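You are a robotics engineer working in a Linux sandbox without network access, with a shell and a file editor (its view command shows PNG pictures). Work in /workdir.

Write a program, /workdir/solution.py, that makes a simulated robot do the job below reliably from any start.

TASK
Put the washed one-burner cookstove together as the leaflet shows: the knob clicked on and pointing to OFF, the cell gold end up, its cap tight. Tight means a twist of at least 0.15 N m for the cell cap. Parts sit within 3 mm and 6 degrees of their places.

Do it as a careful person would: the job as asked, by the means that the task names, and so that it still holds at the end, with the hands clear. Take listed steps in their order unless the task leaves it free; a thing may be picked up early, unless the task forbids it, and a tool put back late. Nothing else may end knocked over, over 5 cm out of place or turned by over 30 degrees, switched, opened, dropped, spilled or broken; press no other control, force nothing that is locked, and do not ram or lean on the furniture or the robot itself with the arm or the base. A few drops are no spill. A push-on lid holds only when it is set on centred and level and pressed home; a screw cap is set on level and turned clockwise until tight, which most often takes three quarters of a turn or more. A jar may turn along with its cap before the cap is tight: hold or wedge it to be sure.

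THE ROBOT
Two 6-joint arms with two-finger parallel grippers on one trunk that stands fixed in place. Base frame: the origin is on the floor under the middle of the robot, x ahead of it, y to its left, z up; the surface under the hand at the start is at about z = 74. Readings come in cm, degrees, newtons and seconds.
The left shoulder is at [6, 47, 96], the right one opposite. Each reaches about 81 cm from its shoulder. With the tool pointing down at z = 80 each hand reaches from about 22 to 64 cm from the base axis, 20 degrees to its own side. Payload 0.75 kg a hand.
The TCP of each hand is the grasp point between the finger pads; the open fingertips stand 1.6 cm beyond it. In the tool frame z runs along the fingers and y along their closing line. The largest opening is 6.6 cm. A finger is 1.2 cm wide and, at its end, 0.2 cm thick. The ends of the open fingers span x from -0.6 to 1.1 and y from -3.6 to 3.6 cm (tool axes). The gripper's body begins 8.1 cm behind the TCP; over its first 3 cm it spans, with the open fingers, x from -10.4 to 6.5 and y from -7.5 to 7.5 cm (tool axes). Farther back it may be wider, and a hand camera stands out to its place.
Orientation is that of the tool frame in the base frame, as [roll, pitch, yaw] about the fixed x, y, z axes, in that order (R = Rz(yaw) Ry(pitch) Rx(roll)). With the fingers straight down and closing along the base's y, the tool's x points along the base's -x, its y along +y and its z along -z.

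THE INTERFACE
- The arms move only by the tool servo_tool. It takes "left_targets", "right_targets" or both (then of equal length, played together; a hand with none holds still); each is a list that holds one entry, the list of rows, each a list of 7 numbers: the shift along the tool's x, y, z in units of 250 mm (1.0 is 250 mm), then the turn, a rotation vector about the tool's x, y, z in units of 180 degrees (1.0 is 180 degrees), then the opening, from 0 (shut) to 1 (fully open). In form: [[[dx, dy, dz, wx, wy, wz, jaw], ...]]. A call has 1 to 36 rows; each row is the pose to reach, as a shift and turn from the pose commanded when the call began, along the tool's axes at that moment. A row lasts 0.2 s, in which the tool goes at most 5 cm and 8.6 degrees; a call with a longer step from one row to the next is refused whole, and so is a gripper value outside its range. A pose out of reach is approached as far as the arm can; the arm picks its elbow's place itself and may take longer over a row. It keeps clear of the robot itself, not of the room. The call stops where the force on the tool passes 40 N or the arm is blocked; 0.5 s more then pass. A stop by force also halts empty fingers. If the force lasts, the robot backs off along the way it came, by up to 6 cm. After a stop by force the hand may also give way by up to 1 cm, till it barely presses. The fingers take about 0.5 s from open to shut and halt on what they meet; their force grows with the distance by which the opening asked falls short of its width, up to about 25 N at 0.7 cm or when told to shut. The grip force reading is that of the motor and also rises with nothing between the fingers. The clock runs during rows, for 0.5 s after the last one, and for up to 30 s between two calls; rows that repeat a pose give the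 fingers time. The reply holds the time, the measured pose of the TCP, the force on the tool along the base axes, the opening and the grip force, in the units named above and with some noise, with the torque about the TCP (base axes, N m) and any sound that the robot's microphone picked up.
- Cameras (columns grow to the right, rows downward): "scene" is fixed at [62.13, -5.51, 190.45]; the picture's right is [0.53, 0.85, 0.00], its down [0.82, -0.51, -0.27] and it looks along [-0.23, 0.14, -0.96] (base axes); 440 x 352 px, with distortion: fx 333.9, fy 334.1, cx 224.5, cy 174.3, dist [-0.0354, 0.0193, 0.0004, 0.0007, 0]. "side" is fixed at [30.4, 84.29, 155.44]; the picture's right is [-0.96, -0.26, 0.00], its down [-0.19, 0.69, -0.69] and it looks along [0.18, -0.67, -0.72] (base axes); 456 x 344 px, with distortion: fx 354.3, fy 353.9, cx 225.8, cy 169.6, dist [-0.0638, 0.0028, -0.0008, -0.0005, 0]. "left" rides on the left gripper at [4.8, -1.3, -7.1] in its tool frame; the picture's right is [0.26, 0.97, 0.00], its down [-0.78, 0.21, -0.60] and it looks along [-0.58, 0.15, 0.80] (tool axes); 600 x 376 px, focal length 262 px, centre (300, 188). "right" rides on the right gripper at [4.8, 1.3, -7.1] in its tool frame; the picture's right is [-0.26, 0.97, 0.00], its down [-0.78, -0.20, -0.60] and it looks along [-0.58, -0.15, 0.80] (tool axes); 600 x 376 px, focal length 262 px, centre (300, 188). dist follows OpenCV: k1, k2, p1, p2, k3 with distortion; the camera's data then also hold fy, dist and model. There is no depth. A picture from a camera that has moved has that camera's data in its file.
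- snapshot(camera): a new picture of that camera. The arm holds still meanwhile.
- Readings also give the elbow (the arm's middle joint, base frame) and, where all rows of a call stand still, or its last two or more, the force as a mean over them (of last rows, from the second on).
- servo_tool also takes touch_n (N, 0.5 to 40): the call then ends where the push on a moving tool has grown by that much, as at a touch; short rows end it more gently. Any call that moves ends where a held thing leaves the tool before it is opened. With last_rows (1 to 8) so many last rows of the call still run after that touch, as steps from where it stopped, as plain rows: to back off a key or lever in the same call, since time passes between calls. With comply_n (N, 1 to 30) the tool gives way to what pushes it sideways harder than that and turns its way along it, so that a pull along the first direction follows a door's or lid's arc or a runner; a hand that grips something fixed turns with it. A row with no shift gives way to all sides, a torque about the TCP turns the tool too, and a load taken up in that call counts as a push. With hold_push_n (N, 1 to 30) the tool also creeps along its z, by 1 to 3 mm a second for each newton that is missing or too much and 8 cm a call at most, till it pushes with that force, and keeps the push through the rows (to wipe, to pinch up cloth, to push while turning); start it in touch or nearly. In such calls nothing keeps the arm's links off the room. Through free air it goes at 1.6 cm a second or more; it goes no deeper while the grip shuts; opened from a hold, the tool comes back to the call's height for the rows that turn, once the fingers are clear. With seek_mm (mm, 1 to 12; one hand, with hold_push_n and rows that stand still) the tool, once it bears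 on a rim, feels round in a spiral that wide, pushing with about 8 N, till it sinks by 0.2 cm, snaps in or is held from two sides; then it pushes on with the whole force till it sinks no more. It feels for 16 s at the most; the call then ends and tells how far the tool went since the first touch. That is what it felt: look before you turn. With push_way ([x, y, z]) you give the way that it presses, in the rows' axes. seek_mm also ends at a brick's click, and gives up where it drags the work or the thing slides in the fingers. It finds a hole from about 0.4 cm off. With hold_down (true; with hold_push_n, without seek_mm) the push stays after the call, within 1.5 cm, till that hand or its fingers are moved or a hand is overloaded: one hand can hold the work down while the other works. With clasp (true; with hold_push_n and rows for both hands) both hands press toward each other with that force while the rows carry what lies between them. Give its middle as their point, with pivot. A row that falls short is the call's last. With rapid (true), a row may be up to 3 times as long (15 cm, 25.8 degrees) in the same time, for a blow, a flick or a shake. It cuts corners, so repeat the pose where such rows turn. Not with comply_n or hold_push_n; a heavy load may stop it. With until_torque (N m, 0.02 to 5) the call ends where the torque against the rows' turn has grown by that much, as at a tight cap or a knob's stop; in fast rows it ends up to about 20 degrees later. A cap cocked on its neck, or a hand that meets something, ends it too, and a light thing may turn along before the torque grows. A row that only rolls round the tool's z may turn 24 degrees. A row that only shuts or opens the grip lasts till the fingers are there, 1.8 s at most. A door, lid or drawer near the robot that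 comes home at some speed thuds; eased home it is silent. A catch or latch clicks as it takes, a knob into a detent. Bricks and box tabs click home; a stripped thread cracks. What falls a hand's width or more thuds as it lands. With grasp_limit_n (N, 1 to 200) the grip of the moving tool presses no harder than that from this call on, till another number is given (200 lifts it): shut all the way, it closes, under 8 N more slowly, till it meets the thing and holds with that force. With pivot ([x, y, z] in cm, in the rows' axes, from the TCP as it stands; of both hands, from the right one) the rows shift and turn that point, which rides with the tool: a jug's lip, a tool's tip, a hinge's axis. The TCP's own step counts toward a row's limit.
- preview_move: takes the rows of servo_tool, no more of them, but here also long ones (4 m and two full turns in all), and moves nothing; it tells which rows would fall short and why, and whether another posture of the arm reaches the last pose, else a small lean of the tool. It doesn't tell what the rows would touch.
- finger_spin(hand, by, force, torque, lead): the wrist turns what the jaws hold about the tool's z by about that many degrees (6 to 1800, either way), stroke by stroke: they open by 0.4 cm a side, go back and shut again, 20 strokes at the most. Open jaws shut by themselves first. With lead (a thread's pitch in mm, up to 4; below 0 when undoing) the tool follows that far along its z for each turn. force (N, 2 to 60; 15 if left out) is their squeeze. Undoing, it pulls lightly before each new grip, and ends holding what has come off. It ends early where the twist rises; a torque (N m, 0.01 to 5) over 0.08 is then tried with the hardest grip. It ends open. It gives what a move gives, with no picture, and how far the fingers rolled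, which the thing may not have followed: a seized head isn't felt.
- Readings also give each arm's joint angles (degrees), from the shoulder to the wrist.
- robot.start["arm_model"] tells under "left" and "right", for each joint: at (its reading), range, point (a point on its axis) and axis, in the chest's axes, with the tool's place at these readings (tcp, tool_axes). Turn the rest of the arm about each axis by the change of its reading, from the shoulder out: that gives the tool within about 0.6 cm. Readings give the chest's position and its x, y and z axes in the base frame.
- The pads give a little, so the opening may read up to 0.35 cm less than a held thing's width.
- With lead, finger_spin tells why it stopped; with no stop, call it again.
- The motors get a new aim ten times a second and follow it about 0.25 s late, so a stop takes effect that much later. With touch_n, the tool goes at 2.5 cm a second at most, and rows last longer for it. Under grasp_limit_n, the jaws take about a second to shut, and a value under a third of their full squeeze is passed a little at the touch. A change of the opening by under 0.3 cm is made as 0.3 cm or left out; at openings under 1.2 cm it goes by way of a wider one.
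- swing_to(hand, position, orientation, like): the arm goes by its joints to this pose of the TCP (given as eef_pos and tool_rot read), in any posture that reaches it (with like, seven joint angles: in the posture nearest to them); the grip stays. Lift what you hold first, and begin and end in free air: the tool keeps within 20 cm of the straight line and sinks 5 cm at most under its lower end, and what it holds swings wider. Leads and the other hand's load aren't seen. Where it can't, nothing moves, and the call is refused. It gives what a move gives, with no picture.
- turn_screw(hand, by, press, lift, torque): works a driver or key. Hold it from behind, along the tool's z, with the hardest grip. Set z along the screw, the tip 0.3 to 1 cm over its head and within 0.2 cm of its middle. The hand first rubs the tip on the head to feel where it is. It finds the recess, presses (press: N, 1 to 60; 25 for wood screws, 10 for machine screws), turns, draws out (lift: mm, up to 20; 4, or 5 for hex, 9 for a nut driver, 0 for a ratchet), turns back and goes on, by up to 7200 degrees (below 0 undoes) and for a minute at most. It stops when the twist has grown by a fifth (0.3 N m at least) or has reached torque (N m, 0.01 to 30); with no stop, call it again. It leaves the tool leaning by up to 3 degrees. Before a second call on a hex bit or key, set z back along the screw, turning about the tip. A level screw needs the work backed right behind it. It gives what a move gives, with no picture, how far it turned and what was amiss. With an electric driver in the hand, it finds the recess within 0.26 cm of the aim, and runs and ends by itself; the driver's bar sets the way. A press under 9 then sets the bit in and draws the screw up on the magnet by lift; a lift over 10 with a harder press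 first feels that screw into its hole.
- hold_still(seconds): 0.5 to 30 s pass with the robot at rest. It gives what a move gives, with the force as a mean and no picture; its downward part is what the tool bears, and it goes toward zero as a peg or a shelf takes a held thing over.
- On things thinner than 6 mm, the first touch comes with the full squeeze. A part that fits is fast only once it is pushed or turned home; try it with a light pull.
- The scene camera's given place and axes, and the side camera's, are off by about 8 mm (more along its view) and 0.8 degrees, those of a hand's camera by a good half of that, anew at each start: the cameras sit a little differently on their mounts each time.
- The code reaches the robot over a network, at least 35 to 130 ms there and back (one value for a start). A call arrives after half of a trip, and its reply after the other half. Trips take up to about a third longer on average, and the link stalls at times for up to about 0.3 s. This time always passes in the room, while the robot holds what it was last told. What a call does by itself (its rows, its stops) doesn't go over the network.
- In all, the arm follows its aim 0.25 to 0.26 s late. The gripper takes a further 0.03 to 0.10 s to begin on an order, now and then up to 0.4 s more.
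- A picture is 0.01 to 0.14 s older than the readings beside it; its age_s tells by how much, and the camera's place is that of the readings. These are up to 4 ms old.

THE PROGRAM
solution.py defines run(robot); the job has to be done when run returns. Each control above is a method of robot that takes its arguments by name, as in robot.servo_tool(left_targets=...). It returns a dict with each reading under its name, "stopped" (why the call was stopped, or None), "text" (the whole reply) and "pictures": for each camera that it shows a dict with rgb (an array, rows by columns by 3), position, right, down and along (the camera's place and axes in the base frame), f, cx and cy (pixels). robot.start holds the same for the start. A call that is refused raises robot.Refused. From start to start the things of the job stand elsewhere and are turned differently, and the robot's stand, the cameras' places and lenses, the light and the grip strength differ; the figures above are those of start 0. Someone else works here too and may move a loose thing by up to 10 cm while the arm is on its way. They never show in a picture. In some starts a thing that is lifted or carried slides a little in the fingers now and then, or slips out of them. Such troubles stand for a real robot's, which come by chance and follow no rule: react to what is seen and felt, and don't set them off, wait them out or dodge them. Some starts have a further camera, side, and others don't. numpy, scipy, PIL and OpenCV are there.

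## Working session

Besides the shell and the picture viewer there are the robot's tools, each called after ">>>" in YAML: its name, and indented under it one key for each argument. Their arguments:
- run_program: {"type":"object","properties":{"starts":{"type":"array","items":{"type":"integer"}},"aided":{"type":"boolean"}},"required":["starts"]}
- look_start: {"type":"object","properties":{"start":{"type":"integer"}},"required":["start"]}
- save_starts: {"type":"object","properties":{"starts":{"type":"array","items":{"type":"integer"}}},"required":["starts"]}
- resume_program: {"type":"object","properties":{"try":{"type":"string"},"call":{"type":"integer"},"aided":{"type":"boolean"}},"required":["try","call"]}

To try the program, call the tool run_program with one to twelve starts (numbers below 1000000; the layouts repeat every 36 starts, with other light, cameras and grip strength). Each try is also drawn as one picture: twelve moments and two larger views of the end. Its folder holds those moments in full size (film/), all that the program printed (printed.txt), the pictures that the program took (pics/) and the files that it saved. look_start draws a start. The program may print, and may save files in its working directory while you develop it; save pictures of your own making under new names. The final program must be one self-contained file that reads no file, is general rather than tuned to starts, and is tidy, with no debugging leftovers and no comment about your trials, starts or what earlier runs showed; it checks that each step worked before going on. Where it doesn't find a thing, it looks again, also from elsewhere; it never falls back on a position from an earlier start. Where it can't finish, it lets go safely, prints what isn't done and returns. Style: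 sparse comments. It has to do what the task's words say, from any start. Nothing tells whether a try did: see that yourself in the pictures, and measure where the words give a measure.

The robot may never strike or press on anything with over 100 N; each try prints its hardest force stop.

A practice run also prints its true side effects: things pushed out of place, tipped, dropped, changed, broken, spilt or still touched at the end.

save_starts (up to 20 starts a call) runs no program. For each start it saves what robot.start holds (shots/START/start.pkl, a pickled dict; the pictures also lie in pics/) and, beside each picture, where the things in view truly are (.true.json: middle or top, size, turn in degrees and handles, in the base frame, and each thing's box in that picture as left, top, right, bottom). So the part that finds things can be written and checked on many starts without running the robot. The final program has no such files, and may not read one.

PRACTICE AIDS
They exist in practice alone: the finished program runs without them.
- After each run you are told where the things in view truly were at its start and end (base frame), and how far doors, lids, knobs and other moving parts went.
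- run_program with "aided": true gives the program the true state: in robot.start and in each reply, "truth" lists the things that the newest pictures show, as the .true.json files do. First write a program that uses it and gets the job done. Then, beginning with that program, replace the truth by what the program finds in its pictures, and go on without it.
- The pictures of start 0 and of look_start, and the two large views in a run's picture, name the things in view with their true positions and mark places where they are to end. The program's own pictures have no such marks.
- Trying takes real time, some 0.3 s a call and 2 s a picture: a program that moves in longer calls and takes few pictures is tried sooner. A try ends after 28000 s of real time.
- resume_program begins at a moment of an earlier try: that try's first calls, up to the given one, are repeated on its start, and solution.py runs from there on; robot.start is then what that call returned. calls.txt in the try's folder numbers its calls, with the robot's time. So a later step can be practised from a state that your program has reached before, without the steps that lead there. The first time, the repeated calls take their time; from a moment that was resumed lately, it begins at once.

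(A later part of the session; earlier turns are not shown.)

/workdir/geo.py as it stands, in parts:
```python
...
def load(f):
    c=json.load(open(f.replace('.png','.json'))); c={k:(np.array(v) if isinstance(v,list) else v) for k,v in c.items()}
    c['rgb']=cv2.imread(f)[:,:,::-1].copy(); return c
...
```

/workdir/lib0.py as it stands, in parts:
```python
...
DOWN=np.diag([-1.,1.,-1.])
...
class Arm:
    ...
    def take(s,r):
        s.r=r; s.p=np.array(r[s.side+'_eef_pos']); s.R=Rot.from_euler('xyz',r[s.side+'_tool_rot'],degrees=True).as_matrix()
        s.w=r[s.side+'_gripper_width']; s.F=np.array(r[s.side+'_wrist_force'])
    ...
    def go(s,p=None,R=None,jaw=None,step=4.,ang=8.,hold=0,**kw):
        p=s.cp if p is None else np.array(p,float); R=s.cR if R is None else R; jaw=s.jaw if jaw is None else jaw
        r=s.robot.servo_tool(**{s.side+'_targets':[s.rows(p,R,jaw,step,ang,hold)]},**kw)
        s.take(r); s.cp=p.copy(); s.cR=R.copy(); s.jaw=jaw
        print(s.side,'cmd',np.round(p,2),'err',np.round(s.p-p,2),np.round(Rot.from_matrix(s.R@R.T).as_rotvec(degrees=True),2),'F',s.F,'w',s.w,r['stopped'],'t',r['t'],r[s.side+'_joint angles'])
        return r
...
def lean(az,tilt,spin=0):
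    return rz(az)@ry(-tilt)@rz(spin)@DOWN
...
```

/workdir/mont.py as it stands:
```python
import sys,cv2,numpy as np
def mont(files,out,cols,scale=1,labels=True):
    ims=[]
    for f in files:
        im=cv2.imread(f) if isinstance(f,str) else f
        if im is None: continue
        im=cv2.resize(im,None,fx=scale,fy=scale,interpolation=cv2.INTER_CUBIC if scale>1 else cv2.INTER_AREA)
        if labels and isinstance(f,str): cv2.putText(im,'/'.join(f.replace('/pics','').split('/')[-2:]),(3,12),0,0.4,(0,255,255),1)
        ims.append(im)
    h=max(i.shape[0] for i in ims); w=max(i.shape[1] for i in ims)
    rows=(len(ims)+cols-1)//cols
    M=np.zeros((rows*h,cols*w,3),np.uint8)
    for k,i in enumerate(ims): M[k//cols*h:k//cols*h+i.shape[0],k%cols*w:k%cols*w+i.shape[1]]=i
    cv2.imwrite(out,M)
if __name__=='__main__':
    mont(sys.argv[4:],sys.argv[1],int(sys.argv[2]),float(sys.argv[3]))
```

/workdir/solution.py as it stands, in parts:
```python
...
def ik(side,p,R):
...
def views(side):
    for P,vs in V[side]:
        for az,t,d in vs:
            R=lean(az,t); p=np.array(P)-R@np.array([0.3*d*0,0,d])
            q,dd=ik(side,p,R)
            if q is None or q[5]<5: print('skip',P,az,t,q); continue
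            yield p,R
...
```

View /workdir/v/a.png

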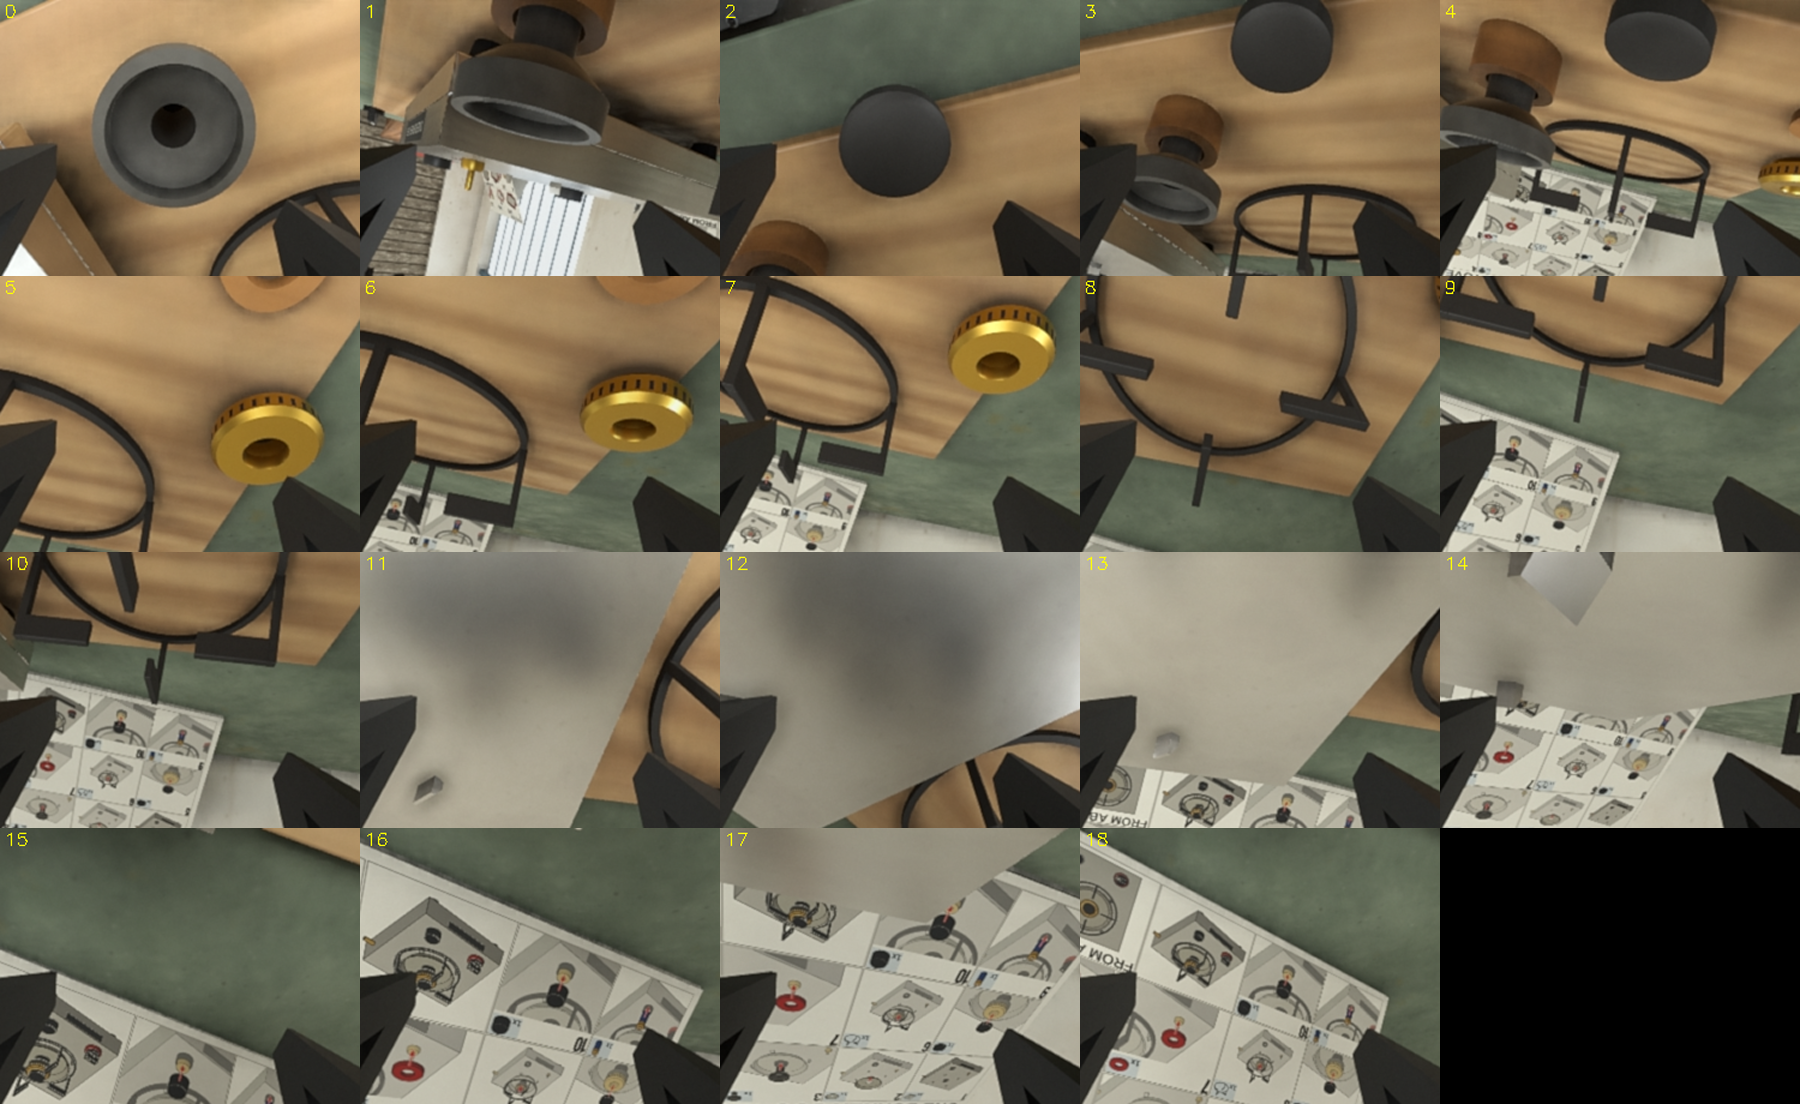

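View /workdir/v/b.png

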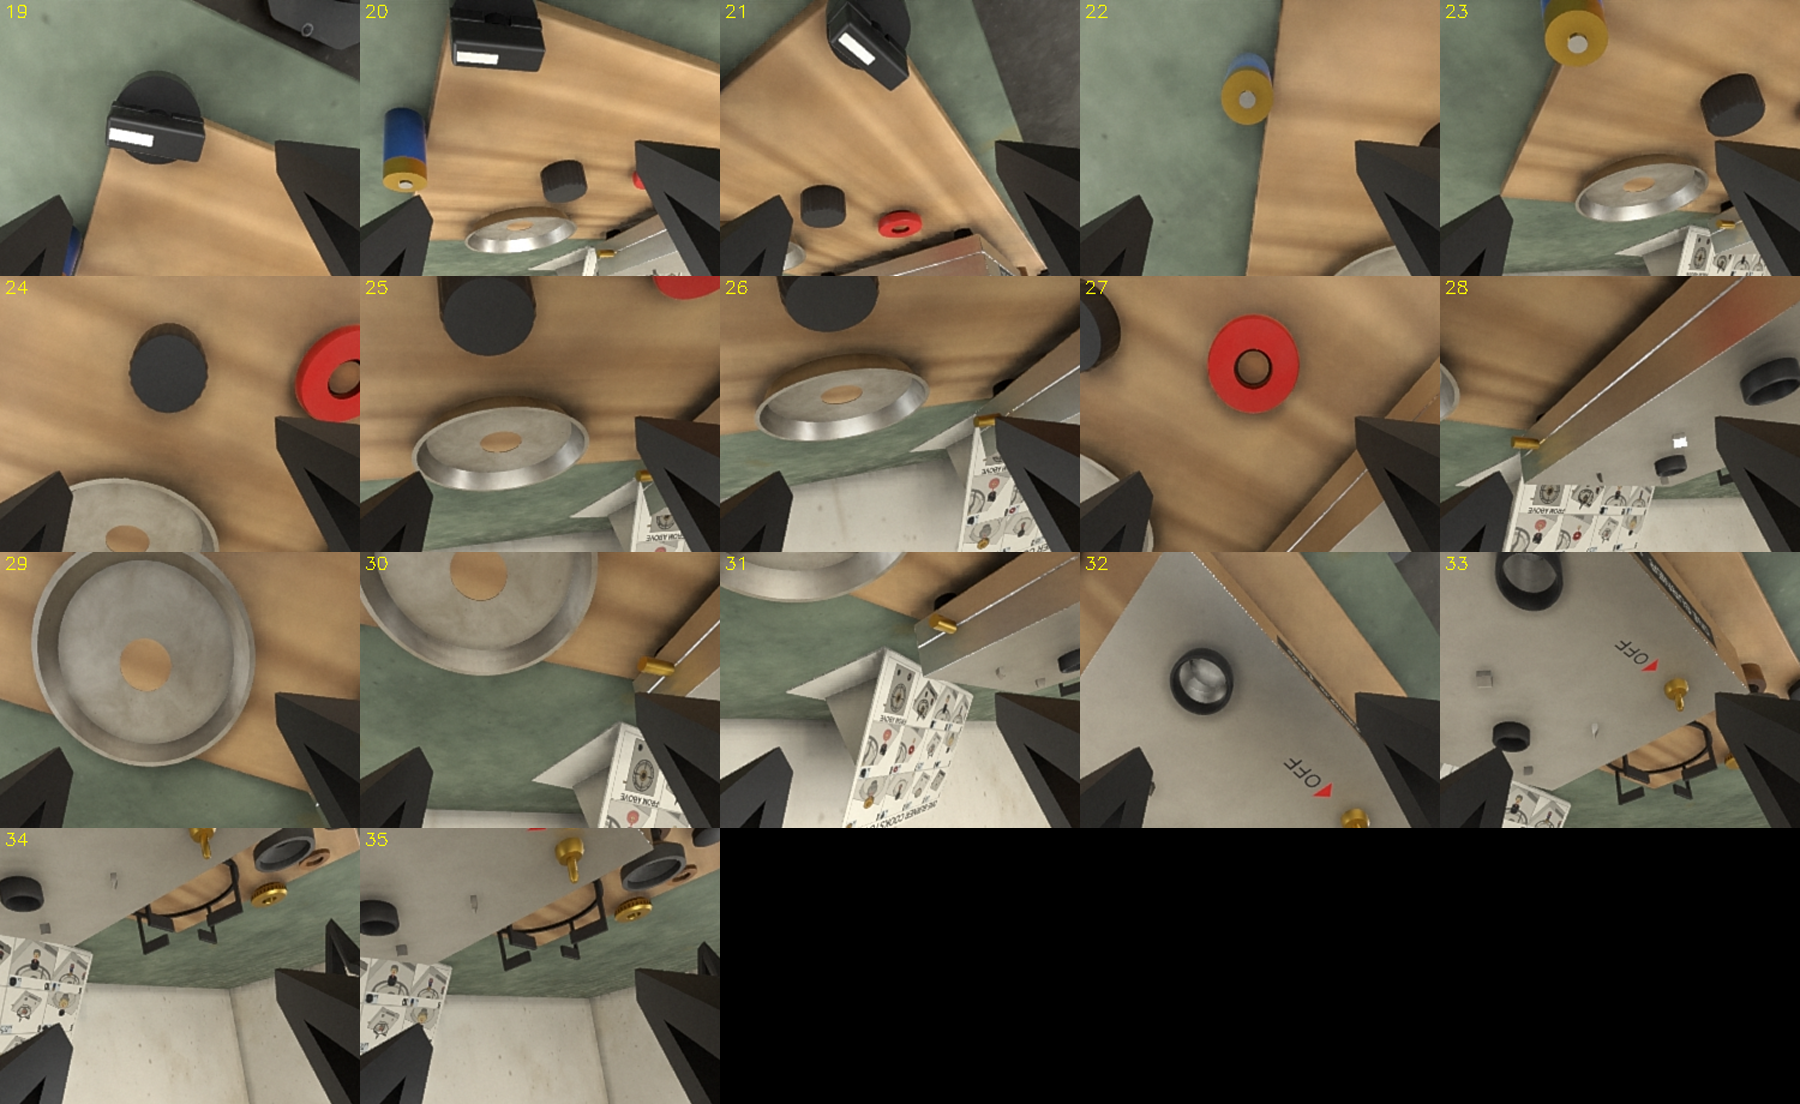

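```bash
cd /workdir && python3 -c "
import pickle,numpy as np
import solution as s
np.set_printoptions(suppress=True,precision=1,linewidth=200)
log=pickle.load(open('runs/009_start0/log.pkl','rb'))
V=list(s.views('left'))+list(s.views('right'))
for i,(l,(p,R)) in enumerate(zip(log,V)):
    sd=l['side']; r=l['r']
    Rm=s.Rot.from_euler('xyz',r[sd+'_tool_rot'],degrees=True).as_matrix()
    print(i,np.array(r[sd+'_eef_pos'])-p,s.Rot.from_matrix(Rm@R.T).as_rotvec(degrees=True),r[sd+'_joint angles'],s.ik(sd,p,R)[0][4:])
" | grep -v skip
```

```text
0 [ 0.5 -0.2  0.6] [-0.8 -0.6  0.2] [34.6, 10.0, 0.0, 119.2, 0.3, 50.0, -0.5] [ 0.  49.6 -0.1]
1 [ 0.4 -0.1  0.4] [-0.5 -0.7  0.2] [-4.5, 15.4, 0.0, 151.3, 98.1, 57.9, -165.6] [  97.9   57.5 -165.6]
2 [ 0.2 -0.1  0.3] [-1.  -0.8  0.2] [28.2, 4.4, 0.0, 139.3, 0.9, 35.1, -2.4] [-0.  35.7 -1.5]
3 [ 0.4 -0.4  4.8] [0.7 1.8 0.1] [27.4, -18.2, 0.0, 163.1, 35.7, 2.6, -37.7] [ 175.4   22.9 -178.3]
4 [ 0.5 -0.5  4.2] [0.1 1.7 0.3] [68.6, 1.6, 0.0, 171.9, 63.2, -50.0, -7.0] [-127.3   65.7 -160.9]
5 [-5.2 -5.4  3.7] [ -0.3 -18.8  -3.5] [10.1, -1.9, 0.0, 140.5, 173.9, -22.9, -168.2] [-0.  44.  -1.1]
6 [-4.3 -5.3  3.4] [ 0.  -4.3 -3.7] [13.3, -6.3, 0.0, 158.4, 29.5, -12.6, -21.6] [ 174.7   11.6 -176.3]
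7 [-2.9 -6.6  7.8] [ 3.3 14.4 15.5] [12.2, -17.5, 0.0, 157.5, 90.2, -5.3, -84.4] [ 131.9   53.  -177.3]
8 [-2.6  1.3  4.6] [ 1.4 -7.2 13.3] [17.5, 15.0, 0.0, 96.6, 175.3, -62.5, -162.2] [-0.  66.3  1.3]
9 [-3.2 -0.   3.7] [ 1.4 -7.4 13.5] [26.8, -8.9, 0.0, 132.5, 142.0, -28.1, -125.8] [-2.5 22.7  4. ]
10 [-5.6 -5.4  4.1] [ 8.5  7.6 45.2] [15.3, -15.0, 0.0, 146.8, 157.4, -4.7, -158.7] [  73.4   57.3 -134. ]
11 [15.5  1.8 -0.1] [ 4.6 -2.8 41.9] [35.6, 45.5, 0.0, 56.0, 175.2, -80.7, -146.6] [-0.  61.4  2.3]
12 [15.4  1.7 -0.5] [ 4.5 -2.9 41.9] [35.7, 45.6, 0.0, 56.6, 175.2, -80.0, -101.4] [-0.  61.4 47.3]
13 [14.9  0.8 -0.2] [ 4.3 -2.9 42.4] [43.3, 29.3, 0.0, 92.4, 144.4, -42.3, -117.2] [-5.7 16.1  8.2]
14 [15.1  0.2 -0.3] [ 4.2 -2.9 42.6] [53.1, 35.4, 0.0, 98.5, 102.9, -53.5, -62.1] [-132.6   33.5  155.9]
15 [14.4 12.  -1. ] [ 3.6 -8.3 43.3] [29.0, 62.1, 0.0, 25.6, 166.5, -81.2, -149.5] [ 0.  68.2 -0.1]
16 [13.9 11.1  0.1] [ 2.8 -8.9 43.7] [33.8, 40.2, 0.0, 75.4, 134.6, -39.5, -116.7] [ 0.2 22.6 -0.4]
17 [13.7 10.4 -0.5] [ 3.2 -8.3 43.3] [37.3, 41.5, 0.0, 93.3, 71.5, -39.8, -53.4] [ 179.6   22.3 -179.7]
18 [15.1  8.8 -0.5] [ -2.3 -23.7  42. ] [34.8, 53.7, 0.0, 21.0, 162.3, -90.0, -147.1] [  0. 103.   3.]
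19 [0.  0.5 0.8] [ 1.  -0.6  0.1] [34.8, 4.2, 0.0, 135.2, 0.7, 39.5, -1.0] [-0.  39.  -0.7]
20 [0.1 0.3 4.8] [0.4 0.  0.1] [34.1, -18.5, 0.0, 161.5, 24.4, 2.0, -25.0] [ 177.2   17.2 -178.5]
21 [0.3 0.2 5.1] [ 1.1 -0.6  0.3] [12.4, -11.1, 0.0, 150.9, 52.1, 33.6, -100.7] [  73.6   25.9 -125. ]
22 [0.5 0.2 5.3] [ 1.  -0.5  0. ] [20.6, 8.4, 0.0, 115.1, 0.9, 55.7, 0.0] [ 0.  46.6  1.1]
23 [0.4 0.4 5.2] [ 1.1 -0.6  0.1] [9.6, -5.2, 0.0, 144.5, 64.9, 19.8, -88.8] [ 102.6   17.3 -128.8]
24 [0.4 0.2 5.4] [ 1.  -0.5 -0.1] [36.2, 24.0, 0.0, 94.1, 0.5, 61.0, 1.0] [ 0.  53.7  1.5]
25 [0.3 0.3 5.3] [ 0.6 -0.5 -0.5] [43.8, 10.2, 0.0, 127.6, -57.3, 16.2, 76.6] [-92.5  13.4 112.3]
26 [0.1 0.3 5.4] [ 1.1 -0.3 -0. ] [48.4, 9.9, 0.0, 139.4, -126.4, 26.5, 149.0] [-139.2   33.9  163.6]
27 [0.5 0.2 5.2] [ 0.5 -0.5 -0.4] [46.8, 30.4, 0.0, 82.5, 0.0, 66.5, 2.2] [-0.  59.3  2.1]
28 [ 0.6  0.8 10. ] [-7.7  7.1 -0.4] [45.5, 6.5, 0.0, 128.0, 70.0, 3.3, -72.6] [ 173.4   38.6 -177.7]
29 [-1.9  2.   5.9] [-2.4  2.5  2.5] [32.3, 52.3, 0.0, 35.3, -0.8, 95.8, -0.3] [-0.  80.4 -0.7]
30 [-1.9  1.6  8.3] [-1.3  0.4  2.1] [32.3, 18.5, 0.0, 96.9, -1.7, 35.7, 1.0] [ 1.2 21.8 -1.9]
31 [-1.6  1.9  8.8] [-1.1 -0.   2.4] [18.1, 13.1, 0.0, 120.4, 94.9, 26.9, -117.9] [ 120.1   32.9 -146.5]
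32 [-1.9  0.4  5.5] [-2.1  0.3  2.1] [60.8, 50.7, 0.0, 35.4, -0.8, 96.0, 0.6] [ 0.  83.4  0.7]
33 [-2.   0.3  8. ] [-0.1 -0.9  1.7] [61.2, 19.2, 0.0, 89.5, -2.2, 40.9, 2.4] [-0.9 29.5  1.5]
34 [-1.9  0.4 11.5] [-3.7  1.4  2.1] [61.2, 9.3, 0.0, 112.9, -38.0, 2.1, 37.9] [-177.7   24.3  178.5]
35 [-8.9 -3.  -2.9] [ 29.5 -19.4   5.3] [60.7, 14.8, 0.0, 109.5, -56.8, 0.7, 56.5] [ 0.1 77.1 -0.4]
```

```bash
cd /workdir && cat > t1.py <<'E'
def show(tag,r):
    print('##',tag,r['stopped'],'|',' ; '.join(l for l in r['text'].split('\n') if not l.startswith(('right','chest','left_elbow','left joints allow'))))
def run(robot):
    L=Arm(robot,'left')
    show('prev',robot.preview_move(left_targets=[[[0,0,0.1,0,0,0,1]]]))
    r=robot.preview_move(left_targets=[[[-2,0,0,0,0,0,1]]]); show('prev',r); print({k:v for k,v in r.items() if k not in ('text','truth')})
    R=lean(-42,10); p=np.array([42,12,90.])
    q,_=ik('left',p,R)
    r=robot.swing_to(hand='left',position=list(p),orientation=[float(x) for x in Rot.from_matrix(R).as_euler('xyz',degrees=True)],like=[float(x) for x in q]); show('swing',r); print(q)
    L.take(r); L.cp=p; L.cR=R
    show('shut',L.go(jaw=0))
    show('d',L.go(p-[0,0,3],step=0.5))
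    show('touch',L.go(p-[0,0,10],step=0.25,touch_n=6))
    L.cp=L.p.copy()
    show('still',L.go(hold=2))
    for k in range(4): show('push',L.go(L.cp-[0,0,0.7],step=0.25,hold=2))
    show('up',L.go(L.cp+[0,0,7],step=1,hold=2))
    show('dn',L.go(L.cp-[0,0,3],step=0.5,hold=2))
    show('holdpush',L.go(hold=15,hold_push_n=10))
    show('still',L.go(hold=2))
    show('up',L.go(L.cp+[0,0,7],step=1,hold=2))
    show('far',L.go(L.cp+[25,0,5],step=3,hold=2))
E
cat lib0.py t1.py | sed "s/^        print(s.side,'cmd'.*/        print('cmd',np.round(p,2))/" > solution.py
```

```text
(no output)
```

>>> run_program:
  starts: [0]
  aided: true

```text
start 0: the program ran to its end; ended at 30 s after 17 calls; force stops 0; side effects: none; picture: runs/010_start0/film.png
truly, at the start (base frame, cm): drip dish middle [55.5, -19.2, 76.0], turned 172.0 degrees; mixing tube middle [34.0, 27.5, 78.1], turned -90.0 degrees; brass burner ring middle [42.0, 47.7, 76.2], turned 82.0 degrees; burner top middle [29.0, 34.5, 76.1], turned 128.0 degrees; pan support middle [50.5, 34.0, 78.7], turned -90.0 degrees; knob collar middle [38.5, -12.0, 76.3], turned -90.0 degrees; igniter cell middle [38.7, -34.4, 76.5], turned 164.0 degrees; burner knob middle [28.9, -31.4, 76.6], turned -80.0 degrees; cell cap middle [41.4, -20.8, 76.4], turned 68.0 degrees; one-burner stove body middle [46.2, 6.8, 79.9], turned -90.0 degrees; burner parts board middle [45.0, 8.0, 75.7], turned -90.0 degrees
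truly, at the end (base frame, cm): drip dish middle [55.5, -19.2, 76.0], turned 172.0 degrees; mixing tube middle [34.0, 27.5, 78.1], turned -90.0 degrees; brass burner ring middle [42.0, 47.7, 76.2], turned 82.0 degrees; burner top middle [29.0, 34.5, 76.1], turned 128.0 degrees; pan support middle [50.5, 34.0, 78.7], turned -90.0 degrees; knob collar middle [38.5, -12.0, 76.3], turned -90.0 degrees; igniter cell middle [38.7, -34.4, 76.5], turned 164.0 degrees; burner knob middle [28.9, -31.4, 76.6], turned -80.0 degrees; cell cap middle [41.4, -20.8, 76.4], turned 68.0 degrees; one-burner stove body middle [46.2, 6.7, 79.9], turned -90.0 degrees; burner parts board middle [45.0, 8.0, 75.7], turned -90.0 degrees; burner leaflet middle [83.9, 18.9, 87.3], turned -105.0 degrees
one | t: 15.8 ; left_eef_pos: [42.15, 11.8, 83.96] ; left_tool_rot: [180.0, 10.8, 138.1] ; left_wrist_force: [-4.5, 4.7, 26.1] ; left_mean force: [-4.7, 4.58, 27.65] ; left_moment: [0.49, 0.58, 0.0] ; left_gripper_width: 0.0 ; left_gripper_force: 18.9 ; left_joint angles: [44.4, 31.4, 0.0, 88.4, -0.6, 49.5, 2.8]
cmd [41.85 12.04 88.18]
## up None | t: 18.4 ; left_eef_pos: [41.46, 12.49, 86.74] ; left_tool_rot: [179.8, 6.9, 138.1] ; left_wrist_force: [-1.6, 0.7, -5.5] ; left_mean force: [-1.42, 0.67, -5.1] ; left_moment: [-0.19, -0.17, -0.02] ; left_gripper_width: 0.0 ; left_gripper_force: 19.4 ; left_joint angles: [44.4, 29.4, 0.0, 85.5, -0.6, 58.3, 2.8]
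cmd [41.85 12.04 85.18]
## dn None | t: 20.8 ; left_eef_pos: [41.91, 12.02, 86.03] ; left_tool_rot: [179.9, 9.4, 138.1] ; left_wrist_force: [2.2, -2.0, 3.7] ; left_mean force: [1.88, -1.96, 3.43] ; left_moment: [0.21, 0.17, -0.01] ; left_gripper_width: 0.0 ; left_gripper_force: 19.9 ; left_joint angles: [44.4, 29.7, 0.0, 86.7, -0.6, 54.3, 2.8]
cmd [41.85 12.04 85.18]
## holdpush None | t: 24.5 ; left_eef_pos: [42.27, 11.66, 83.98] ; left_tool_rot: [179.9, 9.7, 138.1] ; left_wrist_force: [-1.7, 1.4, 13.3] ; left_mean force: [-1.97, 1.28, 10.25] ; left_moment: [0.24, 0.26, -0.01] ; left_gripper_width: 0.0 ; left_gripper_force: 19.7 ; left_joint angles: [44.4, 32.3, 0.0, 86.7, -0.6, 51.4, 2.8]
cmd [41.85 12.04 85.18]
## still None | t: 25.7 ; left_eef_pos: [42.27, 11.66, 83.98] ; left_tool_rot: [179.9, 9.7, 138.1] ; left_wrist_force: [-1.6, 1.2, 14.0] ; left_mean force: [-1.97, 1.28, 13.56] ; left_moment: [0.27, 0.34, 0.03] ; left_gripper_width: 0.0 ; left_gripper_force: 19.7 ; left_joint angles: [44.4, 32.3, 0.0, 86.7, -0.6, 51.4, 2.8]
cmd [41.85 12.04 92.18]
## up None | t: 28.3 ; left_eef_pos: [41.91, 12.08, 88.11] ; left_tool_rot: [179.8, 6.8, 138.2] ; left_wrist_force: [-0.9, 1.0, -5.2] ; left_mean force: [-1.26, 0.89, -4.99] ; left_moment: [-0.19, -0.21, 0.03] ; left_gripper_width: 0.0 ; left_gripper_force: 19.7 ; left_joint angles: [44.4, 29.5, 0.0, 82.6, -0.6, 61.2, 2.8]
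cmd [66.85 12.04 97.18]
## far None | t: 30.2 ; left_eef_pos: [56.24, 11.78, 92.52] ; left_tool_rot: [180.0, 8.8, 138.0] ; left_wrist_force: [-7.1, 4.8, -0.3] ; left_moment: [-0.07, -0.2, 0.01] ; left_gripper_width: 0.0 ; left_gripper_force: 19.4 ; left_joint angles: [34.7, 60.9, 0.0, 16.0, 1.1, 94.5, -7.2] ; left hand out of reach, approached as far as the arm can: row 6 (row 6: the arm is stretched; short by 2.4 cm and 0.0 degrees)
```

```bash
cd /workdir && sed 's/left_//g' runs/010_start0/printed.txt | head -c 6500
```

```text
## prev None | every row is in reach
## prev None | left hand would fall short: row 1 (row 1: the arm is stretched; short by 35.0 cm and 0.0 degrees; no clear posture reaches the last pose from here)
{'stopped': None, 'left hand would fall short': 'row 1 (row 1: the arm is stretched; short by 35.0 cm and 0.0 degrees; no clear posture reaches the last pose from here)', 'pictures': {}}
## swing None | t: 1.6 ; eef_pos: [41.84, 11.96, 89.79] ; tool_rot: [-180.0, 9.3, 138.4] ; wrist_force: [1.3, -1.1, 3.3] ; moment: [0.14, 0.2, 0.05] ; gripper_width: 6.6 ; gripper_force: 0.0 ; joint angles: [44.5, 26.8, 0.0, 83.9, -0.5, 60.0, 3.1]
[44.35572448 26.38478953  0.         84.22975792 -0.47514761 59.39459661
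  2.56188763]
cmd [42. 12. 90.]
## shut None | t: 2.8 ; eef_pos: [41.8, 12.04, 89.52] ; tool_rot: [180.0, 9.2, 138.1] ; wrist_force: [-3.2, 2.9, 2.1] ; mean force: [-1.57, 0.89, 1.88] ; moment: [-0.17, -0.08, 0.02] ; gripper_width: 0.0 ; gripper_force: 19.2 ; joint angles: [44.5, 26.9, 0.0, 84.2, -0.5, 59.7, 2.8]
cmd [42. 12. 87.]
## d None | t: 4.8 ; eef_pos: [41.88, 11.95, 86.65] ; tool_rot: [180.0, 9.2, 138.1] ; wrist_force: [2.2, -2.7, 3.3] ; moment: [0.21, 0.19, 0.04] ; gripper_width: 0.0 ; gripper_force: 19.6 ; joint angles: [44.5, 29.3, 0.0, 86.1, -0.5, 55.4, 2.8]
cmd [42. 12. 80.]
## touch stopped in row 14 (left hand): the force on the tool changed by as much as was asked; the commanded pose now lies on the row's line, as far along as the tool got | t: 8.2 ; eef_pos: [41.85, 12.04, 83.98] ; tool_rot: [-179.9, 9.3, 138.1] ; wrist_force: [0.2, 0.4, 3.7] ; moment: [-0.06, -0.18, -0.03] ; gripper_width: 0.0 ; gripper_force: 19.6 ; joint angles: [44.4, 31.5, 0.0, 88.0, -0.4, 51.2, 2.7] ; stopped in row 14 (left hand): the force on the tool changed by as much as was asked; the commanded pose now lies on the row's line, as far along as the tool got
cmd [41.85 12.04 83.98]
## still None | t: 9.4 ; eef_pos: [41.85, 12.04, 83.98] ; tool_rot: [180.0, 9.3, 138.1] ; wrist_force: [6.3, -6.6, 2.5] ; mean force: [4.2, -4.22, 2.76] ; moment: [-0.05, 0.03, 0.02] ; gripper_width: 0.0 ; gripper_force: 19.4 ; joint angles: [44.4, 31.5, 0.0, 88.0, -0.5, 51.2, 2.8]
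cmd [41.85 12.04 83.28]
## push None | t: 11.0 ; eef_pos: [41.86, 12.03, 83.97] ; tool_rot: [180.0, 9.4, 138.1] ; wrist_force: [-2.6, 2.2, 9.6] ; mean force: [1.62, -2.1, 10.0] ; moment: [-0.06, -0.02, 0.0] ; gripper_width: 0.0 ; gripper_force: 19.8 ; joint angles: [44.4, 31.5, 0.0, 88.1, -0.5, 51.1, 2.8]
cmd [41.85 12.04 82.58]
## push None | t: 12.6 ; eef_pos: [41.88, 12.03, 83.96] ; tool_rot: [-180.0, 9.5, 138.1] ; wrist_force: [0.0, 0.6, 16.5] ; mean force: [-0.47, 0.05, 16.68] ; moment: [0.38, 0.44, -0.02] ; gripper_width: 0.0 ; gripper_force: 19.9 ; joint angles: [44.4, 31.5, 0.0, 88.1, -0.5, 51.0, 2.8]
cmd [41.85 12.04 81.88]
## push None | t: 14.2 ; eef_pos: [42.04, 11.9, 83.99] ; tool_rot: [-180.0, 10.1, 138.1] ; wrist_force: [-3.1, 3.5, 19.8] ; mean force: [-3.73, 3.24, 20.63] ; moment: [0.43, 0.44, 0.02] ; gripper_width: 0.0 ; gripper_force: 19.7 ; joint angles: [44.4, 31.5, 0.0, 88.2, -0.6, 50.3, 2.8]
cmd [41.85 12.04 81.18]
## push None | t: 15.8 ; eef_pos: [42.15, 11.8, 83.96] ; tool_rot: [180.0, 10.8, 138.1] ; wrist_force: [-4.5, 4.7, 26.1] ; mean force: [-4.7, 4.58, 27.65] ; moment: [0.49, 0.58, 0.0] ; gripper_width: 0.0 ; gripper_force: 18.9 ; joint angles: [44.4, 31.4, 0.0, 88.4, -0.6, 49.5, 2.8]
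cmd [41.85 12.04 88.18]
## up None | t: 18.4 ; eef_pos: [41.46, 12.49, 86.74] ; tool_rot: [179.8, 6.9, 138.1] ; wrist_force: [-1.6, 0.7, -5.5] ; mean force: [-1.42, 0.67, -5.1] ; moment: [-0.19, -0.17, -0.02] ; gripper_width: 0.0 ; gripper_force: 19.4 ; joint angles: [44.4, 29.4, 0.0, 85.5, -0.6, 58.3, 2.8]
cmd [41.85 12.04 85.18]
## dn None | t: 20.8 ; eef_pos: [41.91, 12.02, 86.03] ; tool_rot: [179.9, 9.4, 138.1] ; wrist_force: [2.2, -2.0, 3.7] ; mean force: [1.88, -1.96, 3.43] ; moment: [0.21, 0.17, -0.01] ; gripper_width: 0.0 ; gripper_force: 19.9 ; joint angles: [44.4, 29.7, 0.0, 86.7, -0.6, 54.3, 2.8]
cmd [41.85 12.04 85.18]
## holdpush None | t: 24.5 ; eef_pos: [42.27, 11.66, 83.98] ; tool_rot: [179.9, 9.7, 138.1] ; wrist_force: [-1.7, 1.4, 13.3] ; mean force: [-1.97, 1.28, 10.25] ; moment: [0.24, 0.26, -0.01] ; gripper_width: 0.0 ; gripper_force: 19.7 ; joint angles: [44.4, 32.3, 0.0, 86.7, -0.6, 51.4, 2.8]
cmd [41.85 12.04 85.18]
## still None | t: 25.7 ; eef_pos: [42.27, 11.66, 83.98] ; tool_rot: [179.9, 9.7, 138.1] ; wrist_force: [-1.6, 1.2, 14.0] ; mean force: [-1.97, 1.28, 13.56] ; moment: [0.27, 0.34, 0.03] ; gripper_width: 0.0 ; gripper_force: 19.7 ; joint angles: [44.4, 32.3, 0.0, 86.7, -0.6, 51.4, 2.8]
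cmd [41.85 12.04 92.18]
## up None | t: 28.3 ; eef_pos: [41.91, 12.08, 88.11] ; tool_rot: [179.8, 6.8, 138.2] ; wrist_force: [-0.9, 1.0, -5.2] ; mean force: [-1.26, 0.89, -4.99] ; moment: [-0.19, -0.21, 0.03] ; gripper_width: 0.0 ; gripper_force: 19.7 ; joint angles: [44.4, 29.5, 0.0, 82.6, -0.6, 61.2, 2.8]
cmd [66.85 12.04 97.18]
## far None | t: 30.2 ; eef_pos: [56.24, 11.78, 92.52] ; tool_rot: [180.0, 8.8, 138.0] ; wrist_force: [-7.1, 4.8, -0.3] ; moment: [-0.07, -0.2, 0.01] ; gripper_width: 0.0 ; gripper_force: 19.4 ; joint angles: [34.7, 60.9, 0.0, 16.0, 1.1, 94.5, -7.2] ; left hand out of reach, approached as far as the arm can: row 6 (row 6: the arm is stretched; short by 2.4 cm and 0.0 degrees)
```

```bash
cd /workdir && sed -i "s/^        print(s.side,'cmd'.*/        pass/" lib0.py && cat >> lib0.py <<'E'
def swing(A,p,R):
    p=np.array(p,float); q,_=ik(A.side,p,R)
    r=A.robot.swing_to(hand=A.side,position=[float(x) for x in p],orientation=[float(x) for x in Rot.from_matrix(R).as_euler('xyz',degrees=True)],like=[float(x) for x in q])
    A.take(r); A.cp=p; A.cR=R
    if r['stopped']: print(r['stopped'])
def okq(q,d=0): return q is not None and q[5]>12 and q[5]<124 and abs(q[4])<170 and abs(q[6])<172 and q[1]<68 and q[3]<172
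LOG=[]
def shot(A,tag):
    A.go(hold=1)
    s=A.robot.snapshot(camera=A.side)
    LOG.append(dict(side=A.side,tag=tag,pic=s['pictures'][A.side],r={k:v for k,v in A.r.items() if k.startswith(('left','right'))},truth=s.get('truth'),cp=A.cp,cR=A.cR))
E
cat > t1.py <<'E'
V={'left':[
 ('tube',(34,27.5,79),[(-35,0,6),(-35,15,8),(-90,45,8),(20,45,10)]),
 ('top',(29,34.5,76.5),[(-30,0,4),(-90,35,5),(30,45,6)]),
 ('ring',(42,47.7,76.5),[(0,0,4),(0,-20,4),(-60,35,5),(-60,48,7)]),
 ('pan',(50.5,34,79),[(-15,0,12),(-15,-15,12),(-15,25,14),(-80,50,14)]),
 ('spindle',(36,14.5,84),[(-45,0,2.8),(-45,-25,2.8),(20,0,2.8),(-120,0,2.8),(-45,25,2.8),(0,48,2.8),(-90,48,2.8)]),
 ('socket',(50,8,83.5),[(-42,10,3),(-42,35,3),(-10,50,4)]),
 ('stove',(43,8,82),[(-42,5,18),(0,5,18),(-80,10,20)])],
 'right':[
 ('knob',(28.9,-31.4,77),[(35,0,4),(35,-25,4),(100,40,5),(-20,40,5)]),
 ('cell',(38.7,-34.4,77.5),[(20,0,5),(80,40,6)]),
 ('cap',(41.4,-20.8,77),[(35,0,4),(35,-20,4),(-15,42,6)]),
 ('collar',(38.5,-12,76.5),[(45,0,4),(45,-20,5),(0,42,6)]),
 ('dish',(55.5,-19.2,76),[(30,0,8),(30,30,8),(80,45,10)]),
 ('well',(36,1.5,83),[(58,3,3.5),(58,30,4),(10,48,4)]),
 ('stove',(43,8,82),[(55,25,16),(20,25,18)])]}
def views(side):
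    for tag,P,vs in V[side]:
        for az,t,d in vs:
            R=lean(az,t); p=np.array(P)-R@np.array([-0.3*(d-3),0,d])
            q,dd=ik(side,p,R)
            if not okq(q) or not okq(ik(side,p+[0,0,3],R)[0]): print('skip',tag,az,t,q,dd); continue
            yield tag,p,R
def run(robot):
    L=Arm(robot,'left'); B=Arm(robot,'right')
    try:
        swing(L,[36,14,100],DOWN)
        swing(B,[36,-6,100],lean(90,60))
        for sp in [0,-45,-90,-135,-180,45,85]:
            swing(L,[36,14,98],lean(0,0,sp)); L.go(hold=1); shot(B,'gripper')
        swing(B,[30,-35,100],DOWN)
        swing(L,[42,8,92],lean(-42,10))
        for j in [0,0.2,0.4,0.6,0.8,1]:
            L.go(jaw=j,hold=3); shot(L,'jaw')
        for A in [L,B]:
            side=A.side
            for tag,p,R in views(side):
                A.go(A.cp+[0,0,3])
                mid=(A.cp+p)/2; mid[2]=max(A.cp[2],p[2])+4
                Rm=Rot.from_matrix([A.cR,R]).mean().as_matrix()
                if okq(ik(side,mid,Rm)[0]): swing(A,mid,Rm)
                swing(A,p+[0,0,3],R); A.go(p,R,step=1); shot(A,tag)
            A.go(A.cp+[0,0,3]); swing(A,[30,40 if side=='left' else -40,102],DOWN)
    finally: pickle.dump(LOG,open('log.pkl','wb'))
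E
cat lib0.py t1.py > solution.py; python3 -c "
import solution as s
s.np.set_printoptions(suppress=True,precision=1)
for side in ['left','right']: print(len(list(s.views(side))))
print(s.ik('right',[36,-6,100],s.lean(90,60)))
for sp in [0,-45,-90,-135,-180,45,85]: print(s.ik('left',[36,14,98],s.lean(0,0,sp)))"
```

```text
28
20
(array([  38.3,   11.5,    0. ,  106.8,   74.7,   44.8, -101.3]), np.float64(40.71277023596933))
(array([47.7, 18.1,  0. , 80.9,  0. , 81. , 47.7]), np.float64(49.71600245393831))
(array([47.7, 18.1,  0. , 80.9, -0. , 81. ,  2.7]), np.float64(49.71600245393831))
(array([ 47.7,  18.1,   0. ,  80.9,   0. ,  81. , -42.3]), np.float64(49.71600245393831))
(array([ 47.7,  18.1,   0. ,  80.9,  -0. ,  81. , -87.3]), np.float64(49.71600245393831))
(array([  47.7,   18.1,    0. ,   80.9,   -0. ,   81. , -132.3]), np.float64(49.71600245393831))
(array([47.7, 18.1,  0. , 80.9, -0. , 81. , 92.7]), np.float64(49.71600245393831))
(array([ 47.7,  18.1,   0. ,  80.9,  -0. ,  81. , 132.7]), np.float64(49.71600245393831))
```

>>> run_program:
  starts: [0]
  aided: true

```text
start 0: the program ran to its end; ended at 349 s after 338 calls; force stops 0; side effects: none; picture: runs/011_start0/film.png
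truly, at the start (base frame, cm): drip dish middle [55.5, -19.2, 76.0], turned 172.0 degrees; mixing tube middle [34.0, 27.5, 78.1], turned -90.0 degrees; brass burner ring middle [42.0, 47.7, 76.2], turned 82.0 degrees; burner top middle [29.0, 34.5, 76.1], turned 128.0 degrees; pan support middle [50.5, 34.0, 78.7], turned -90.0 degrees; knob collar middle [38.5, -12.0, 76.3], turned -90.0 degrees; igniter cell middle [38.7, -34.4, 76.5], turned 164.0 degrees; burner knob middle [28.9, -31.4, 76.6], turned -80.0 degrees; cell cap middle [41.4, -20.8, 76.4], turned 68.0 degrees; one-burner stove body middle [46.2, 6.8, 79.9], turned -90.0 degrees; burner parts board middle [45.0, 8.0, 75.7], turned -90.0 degrees
truly, at the end (base frame, cm): drip dish middle [55.5, -19.2, 76.0], turned 172.0 degrees; mixing tube middle [34.0, 27.4, 78.1], turned -90.0 degrees; brass burner ring middle [42.0, 47.7, 76.2], turned 82.0 degrees; burner top middle [29.0, 34.5, 76.1], turned 128.0 degrees; pan support middle [50.5, 34.0, 78.7], turned -90.0 degrees; knob collar middle [38.5, -12.0, 76.3], turned -90.0 degrees; igniter cell middle [38.7, -34.4, 76.5], turned 164.0 degrees; burner knob middle [28.9, -31.4, 76.6], turned -80.0 degrees; cell cap middle [41.4, -20.8, 76.4], turned 68.0 degrees; one-burner stove body middle [46.2, 6.2, 79.9], turned -88.0 degrees; roti box handle middle [42.5, -74.5, 76.1], turned -90.0 degrees; burner parts board middle [45.0, 7.9, 75.7], turned -90.0 degrees
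```

```bash
cd /workdir; python3 -c "
import cv2,glob,numpy as np,pickle
from mont import mont
log=pickle.load(open('runs/011_start0/log.pkl','rb'))
ims=[]
for i,l in enumerate(log):
    im=l['pic']['rgb'][:,:,::-1].copy()
    if i>=13: im=im[0:260,150:470].copy()
    cv2.putText(im,str(i),(3,14),0,.5,(0,255,255)); ims.append(im)
    e=np.array(l['r'][l['side']+'_eef_pos'])-l['cp']
    if np.hypot(*e[:2])>0.5: print(i,l['tag'],e.round(2))
mont([i[::-1,::-1] for i in ims[:7]]+[ims[7],ims[10]],'v/a.png',3,1); mont(ims[13:41],'v/b.png',6,1);mont(ims[41:],'v/c.png',5,1)
"
```

```text
55 dish [-0.57 -0.   -0.79]
```

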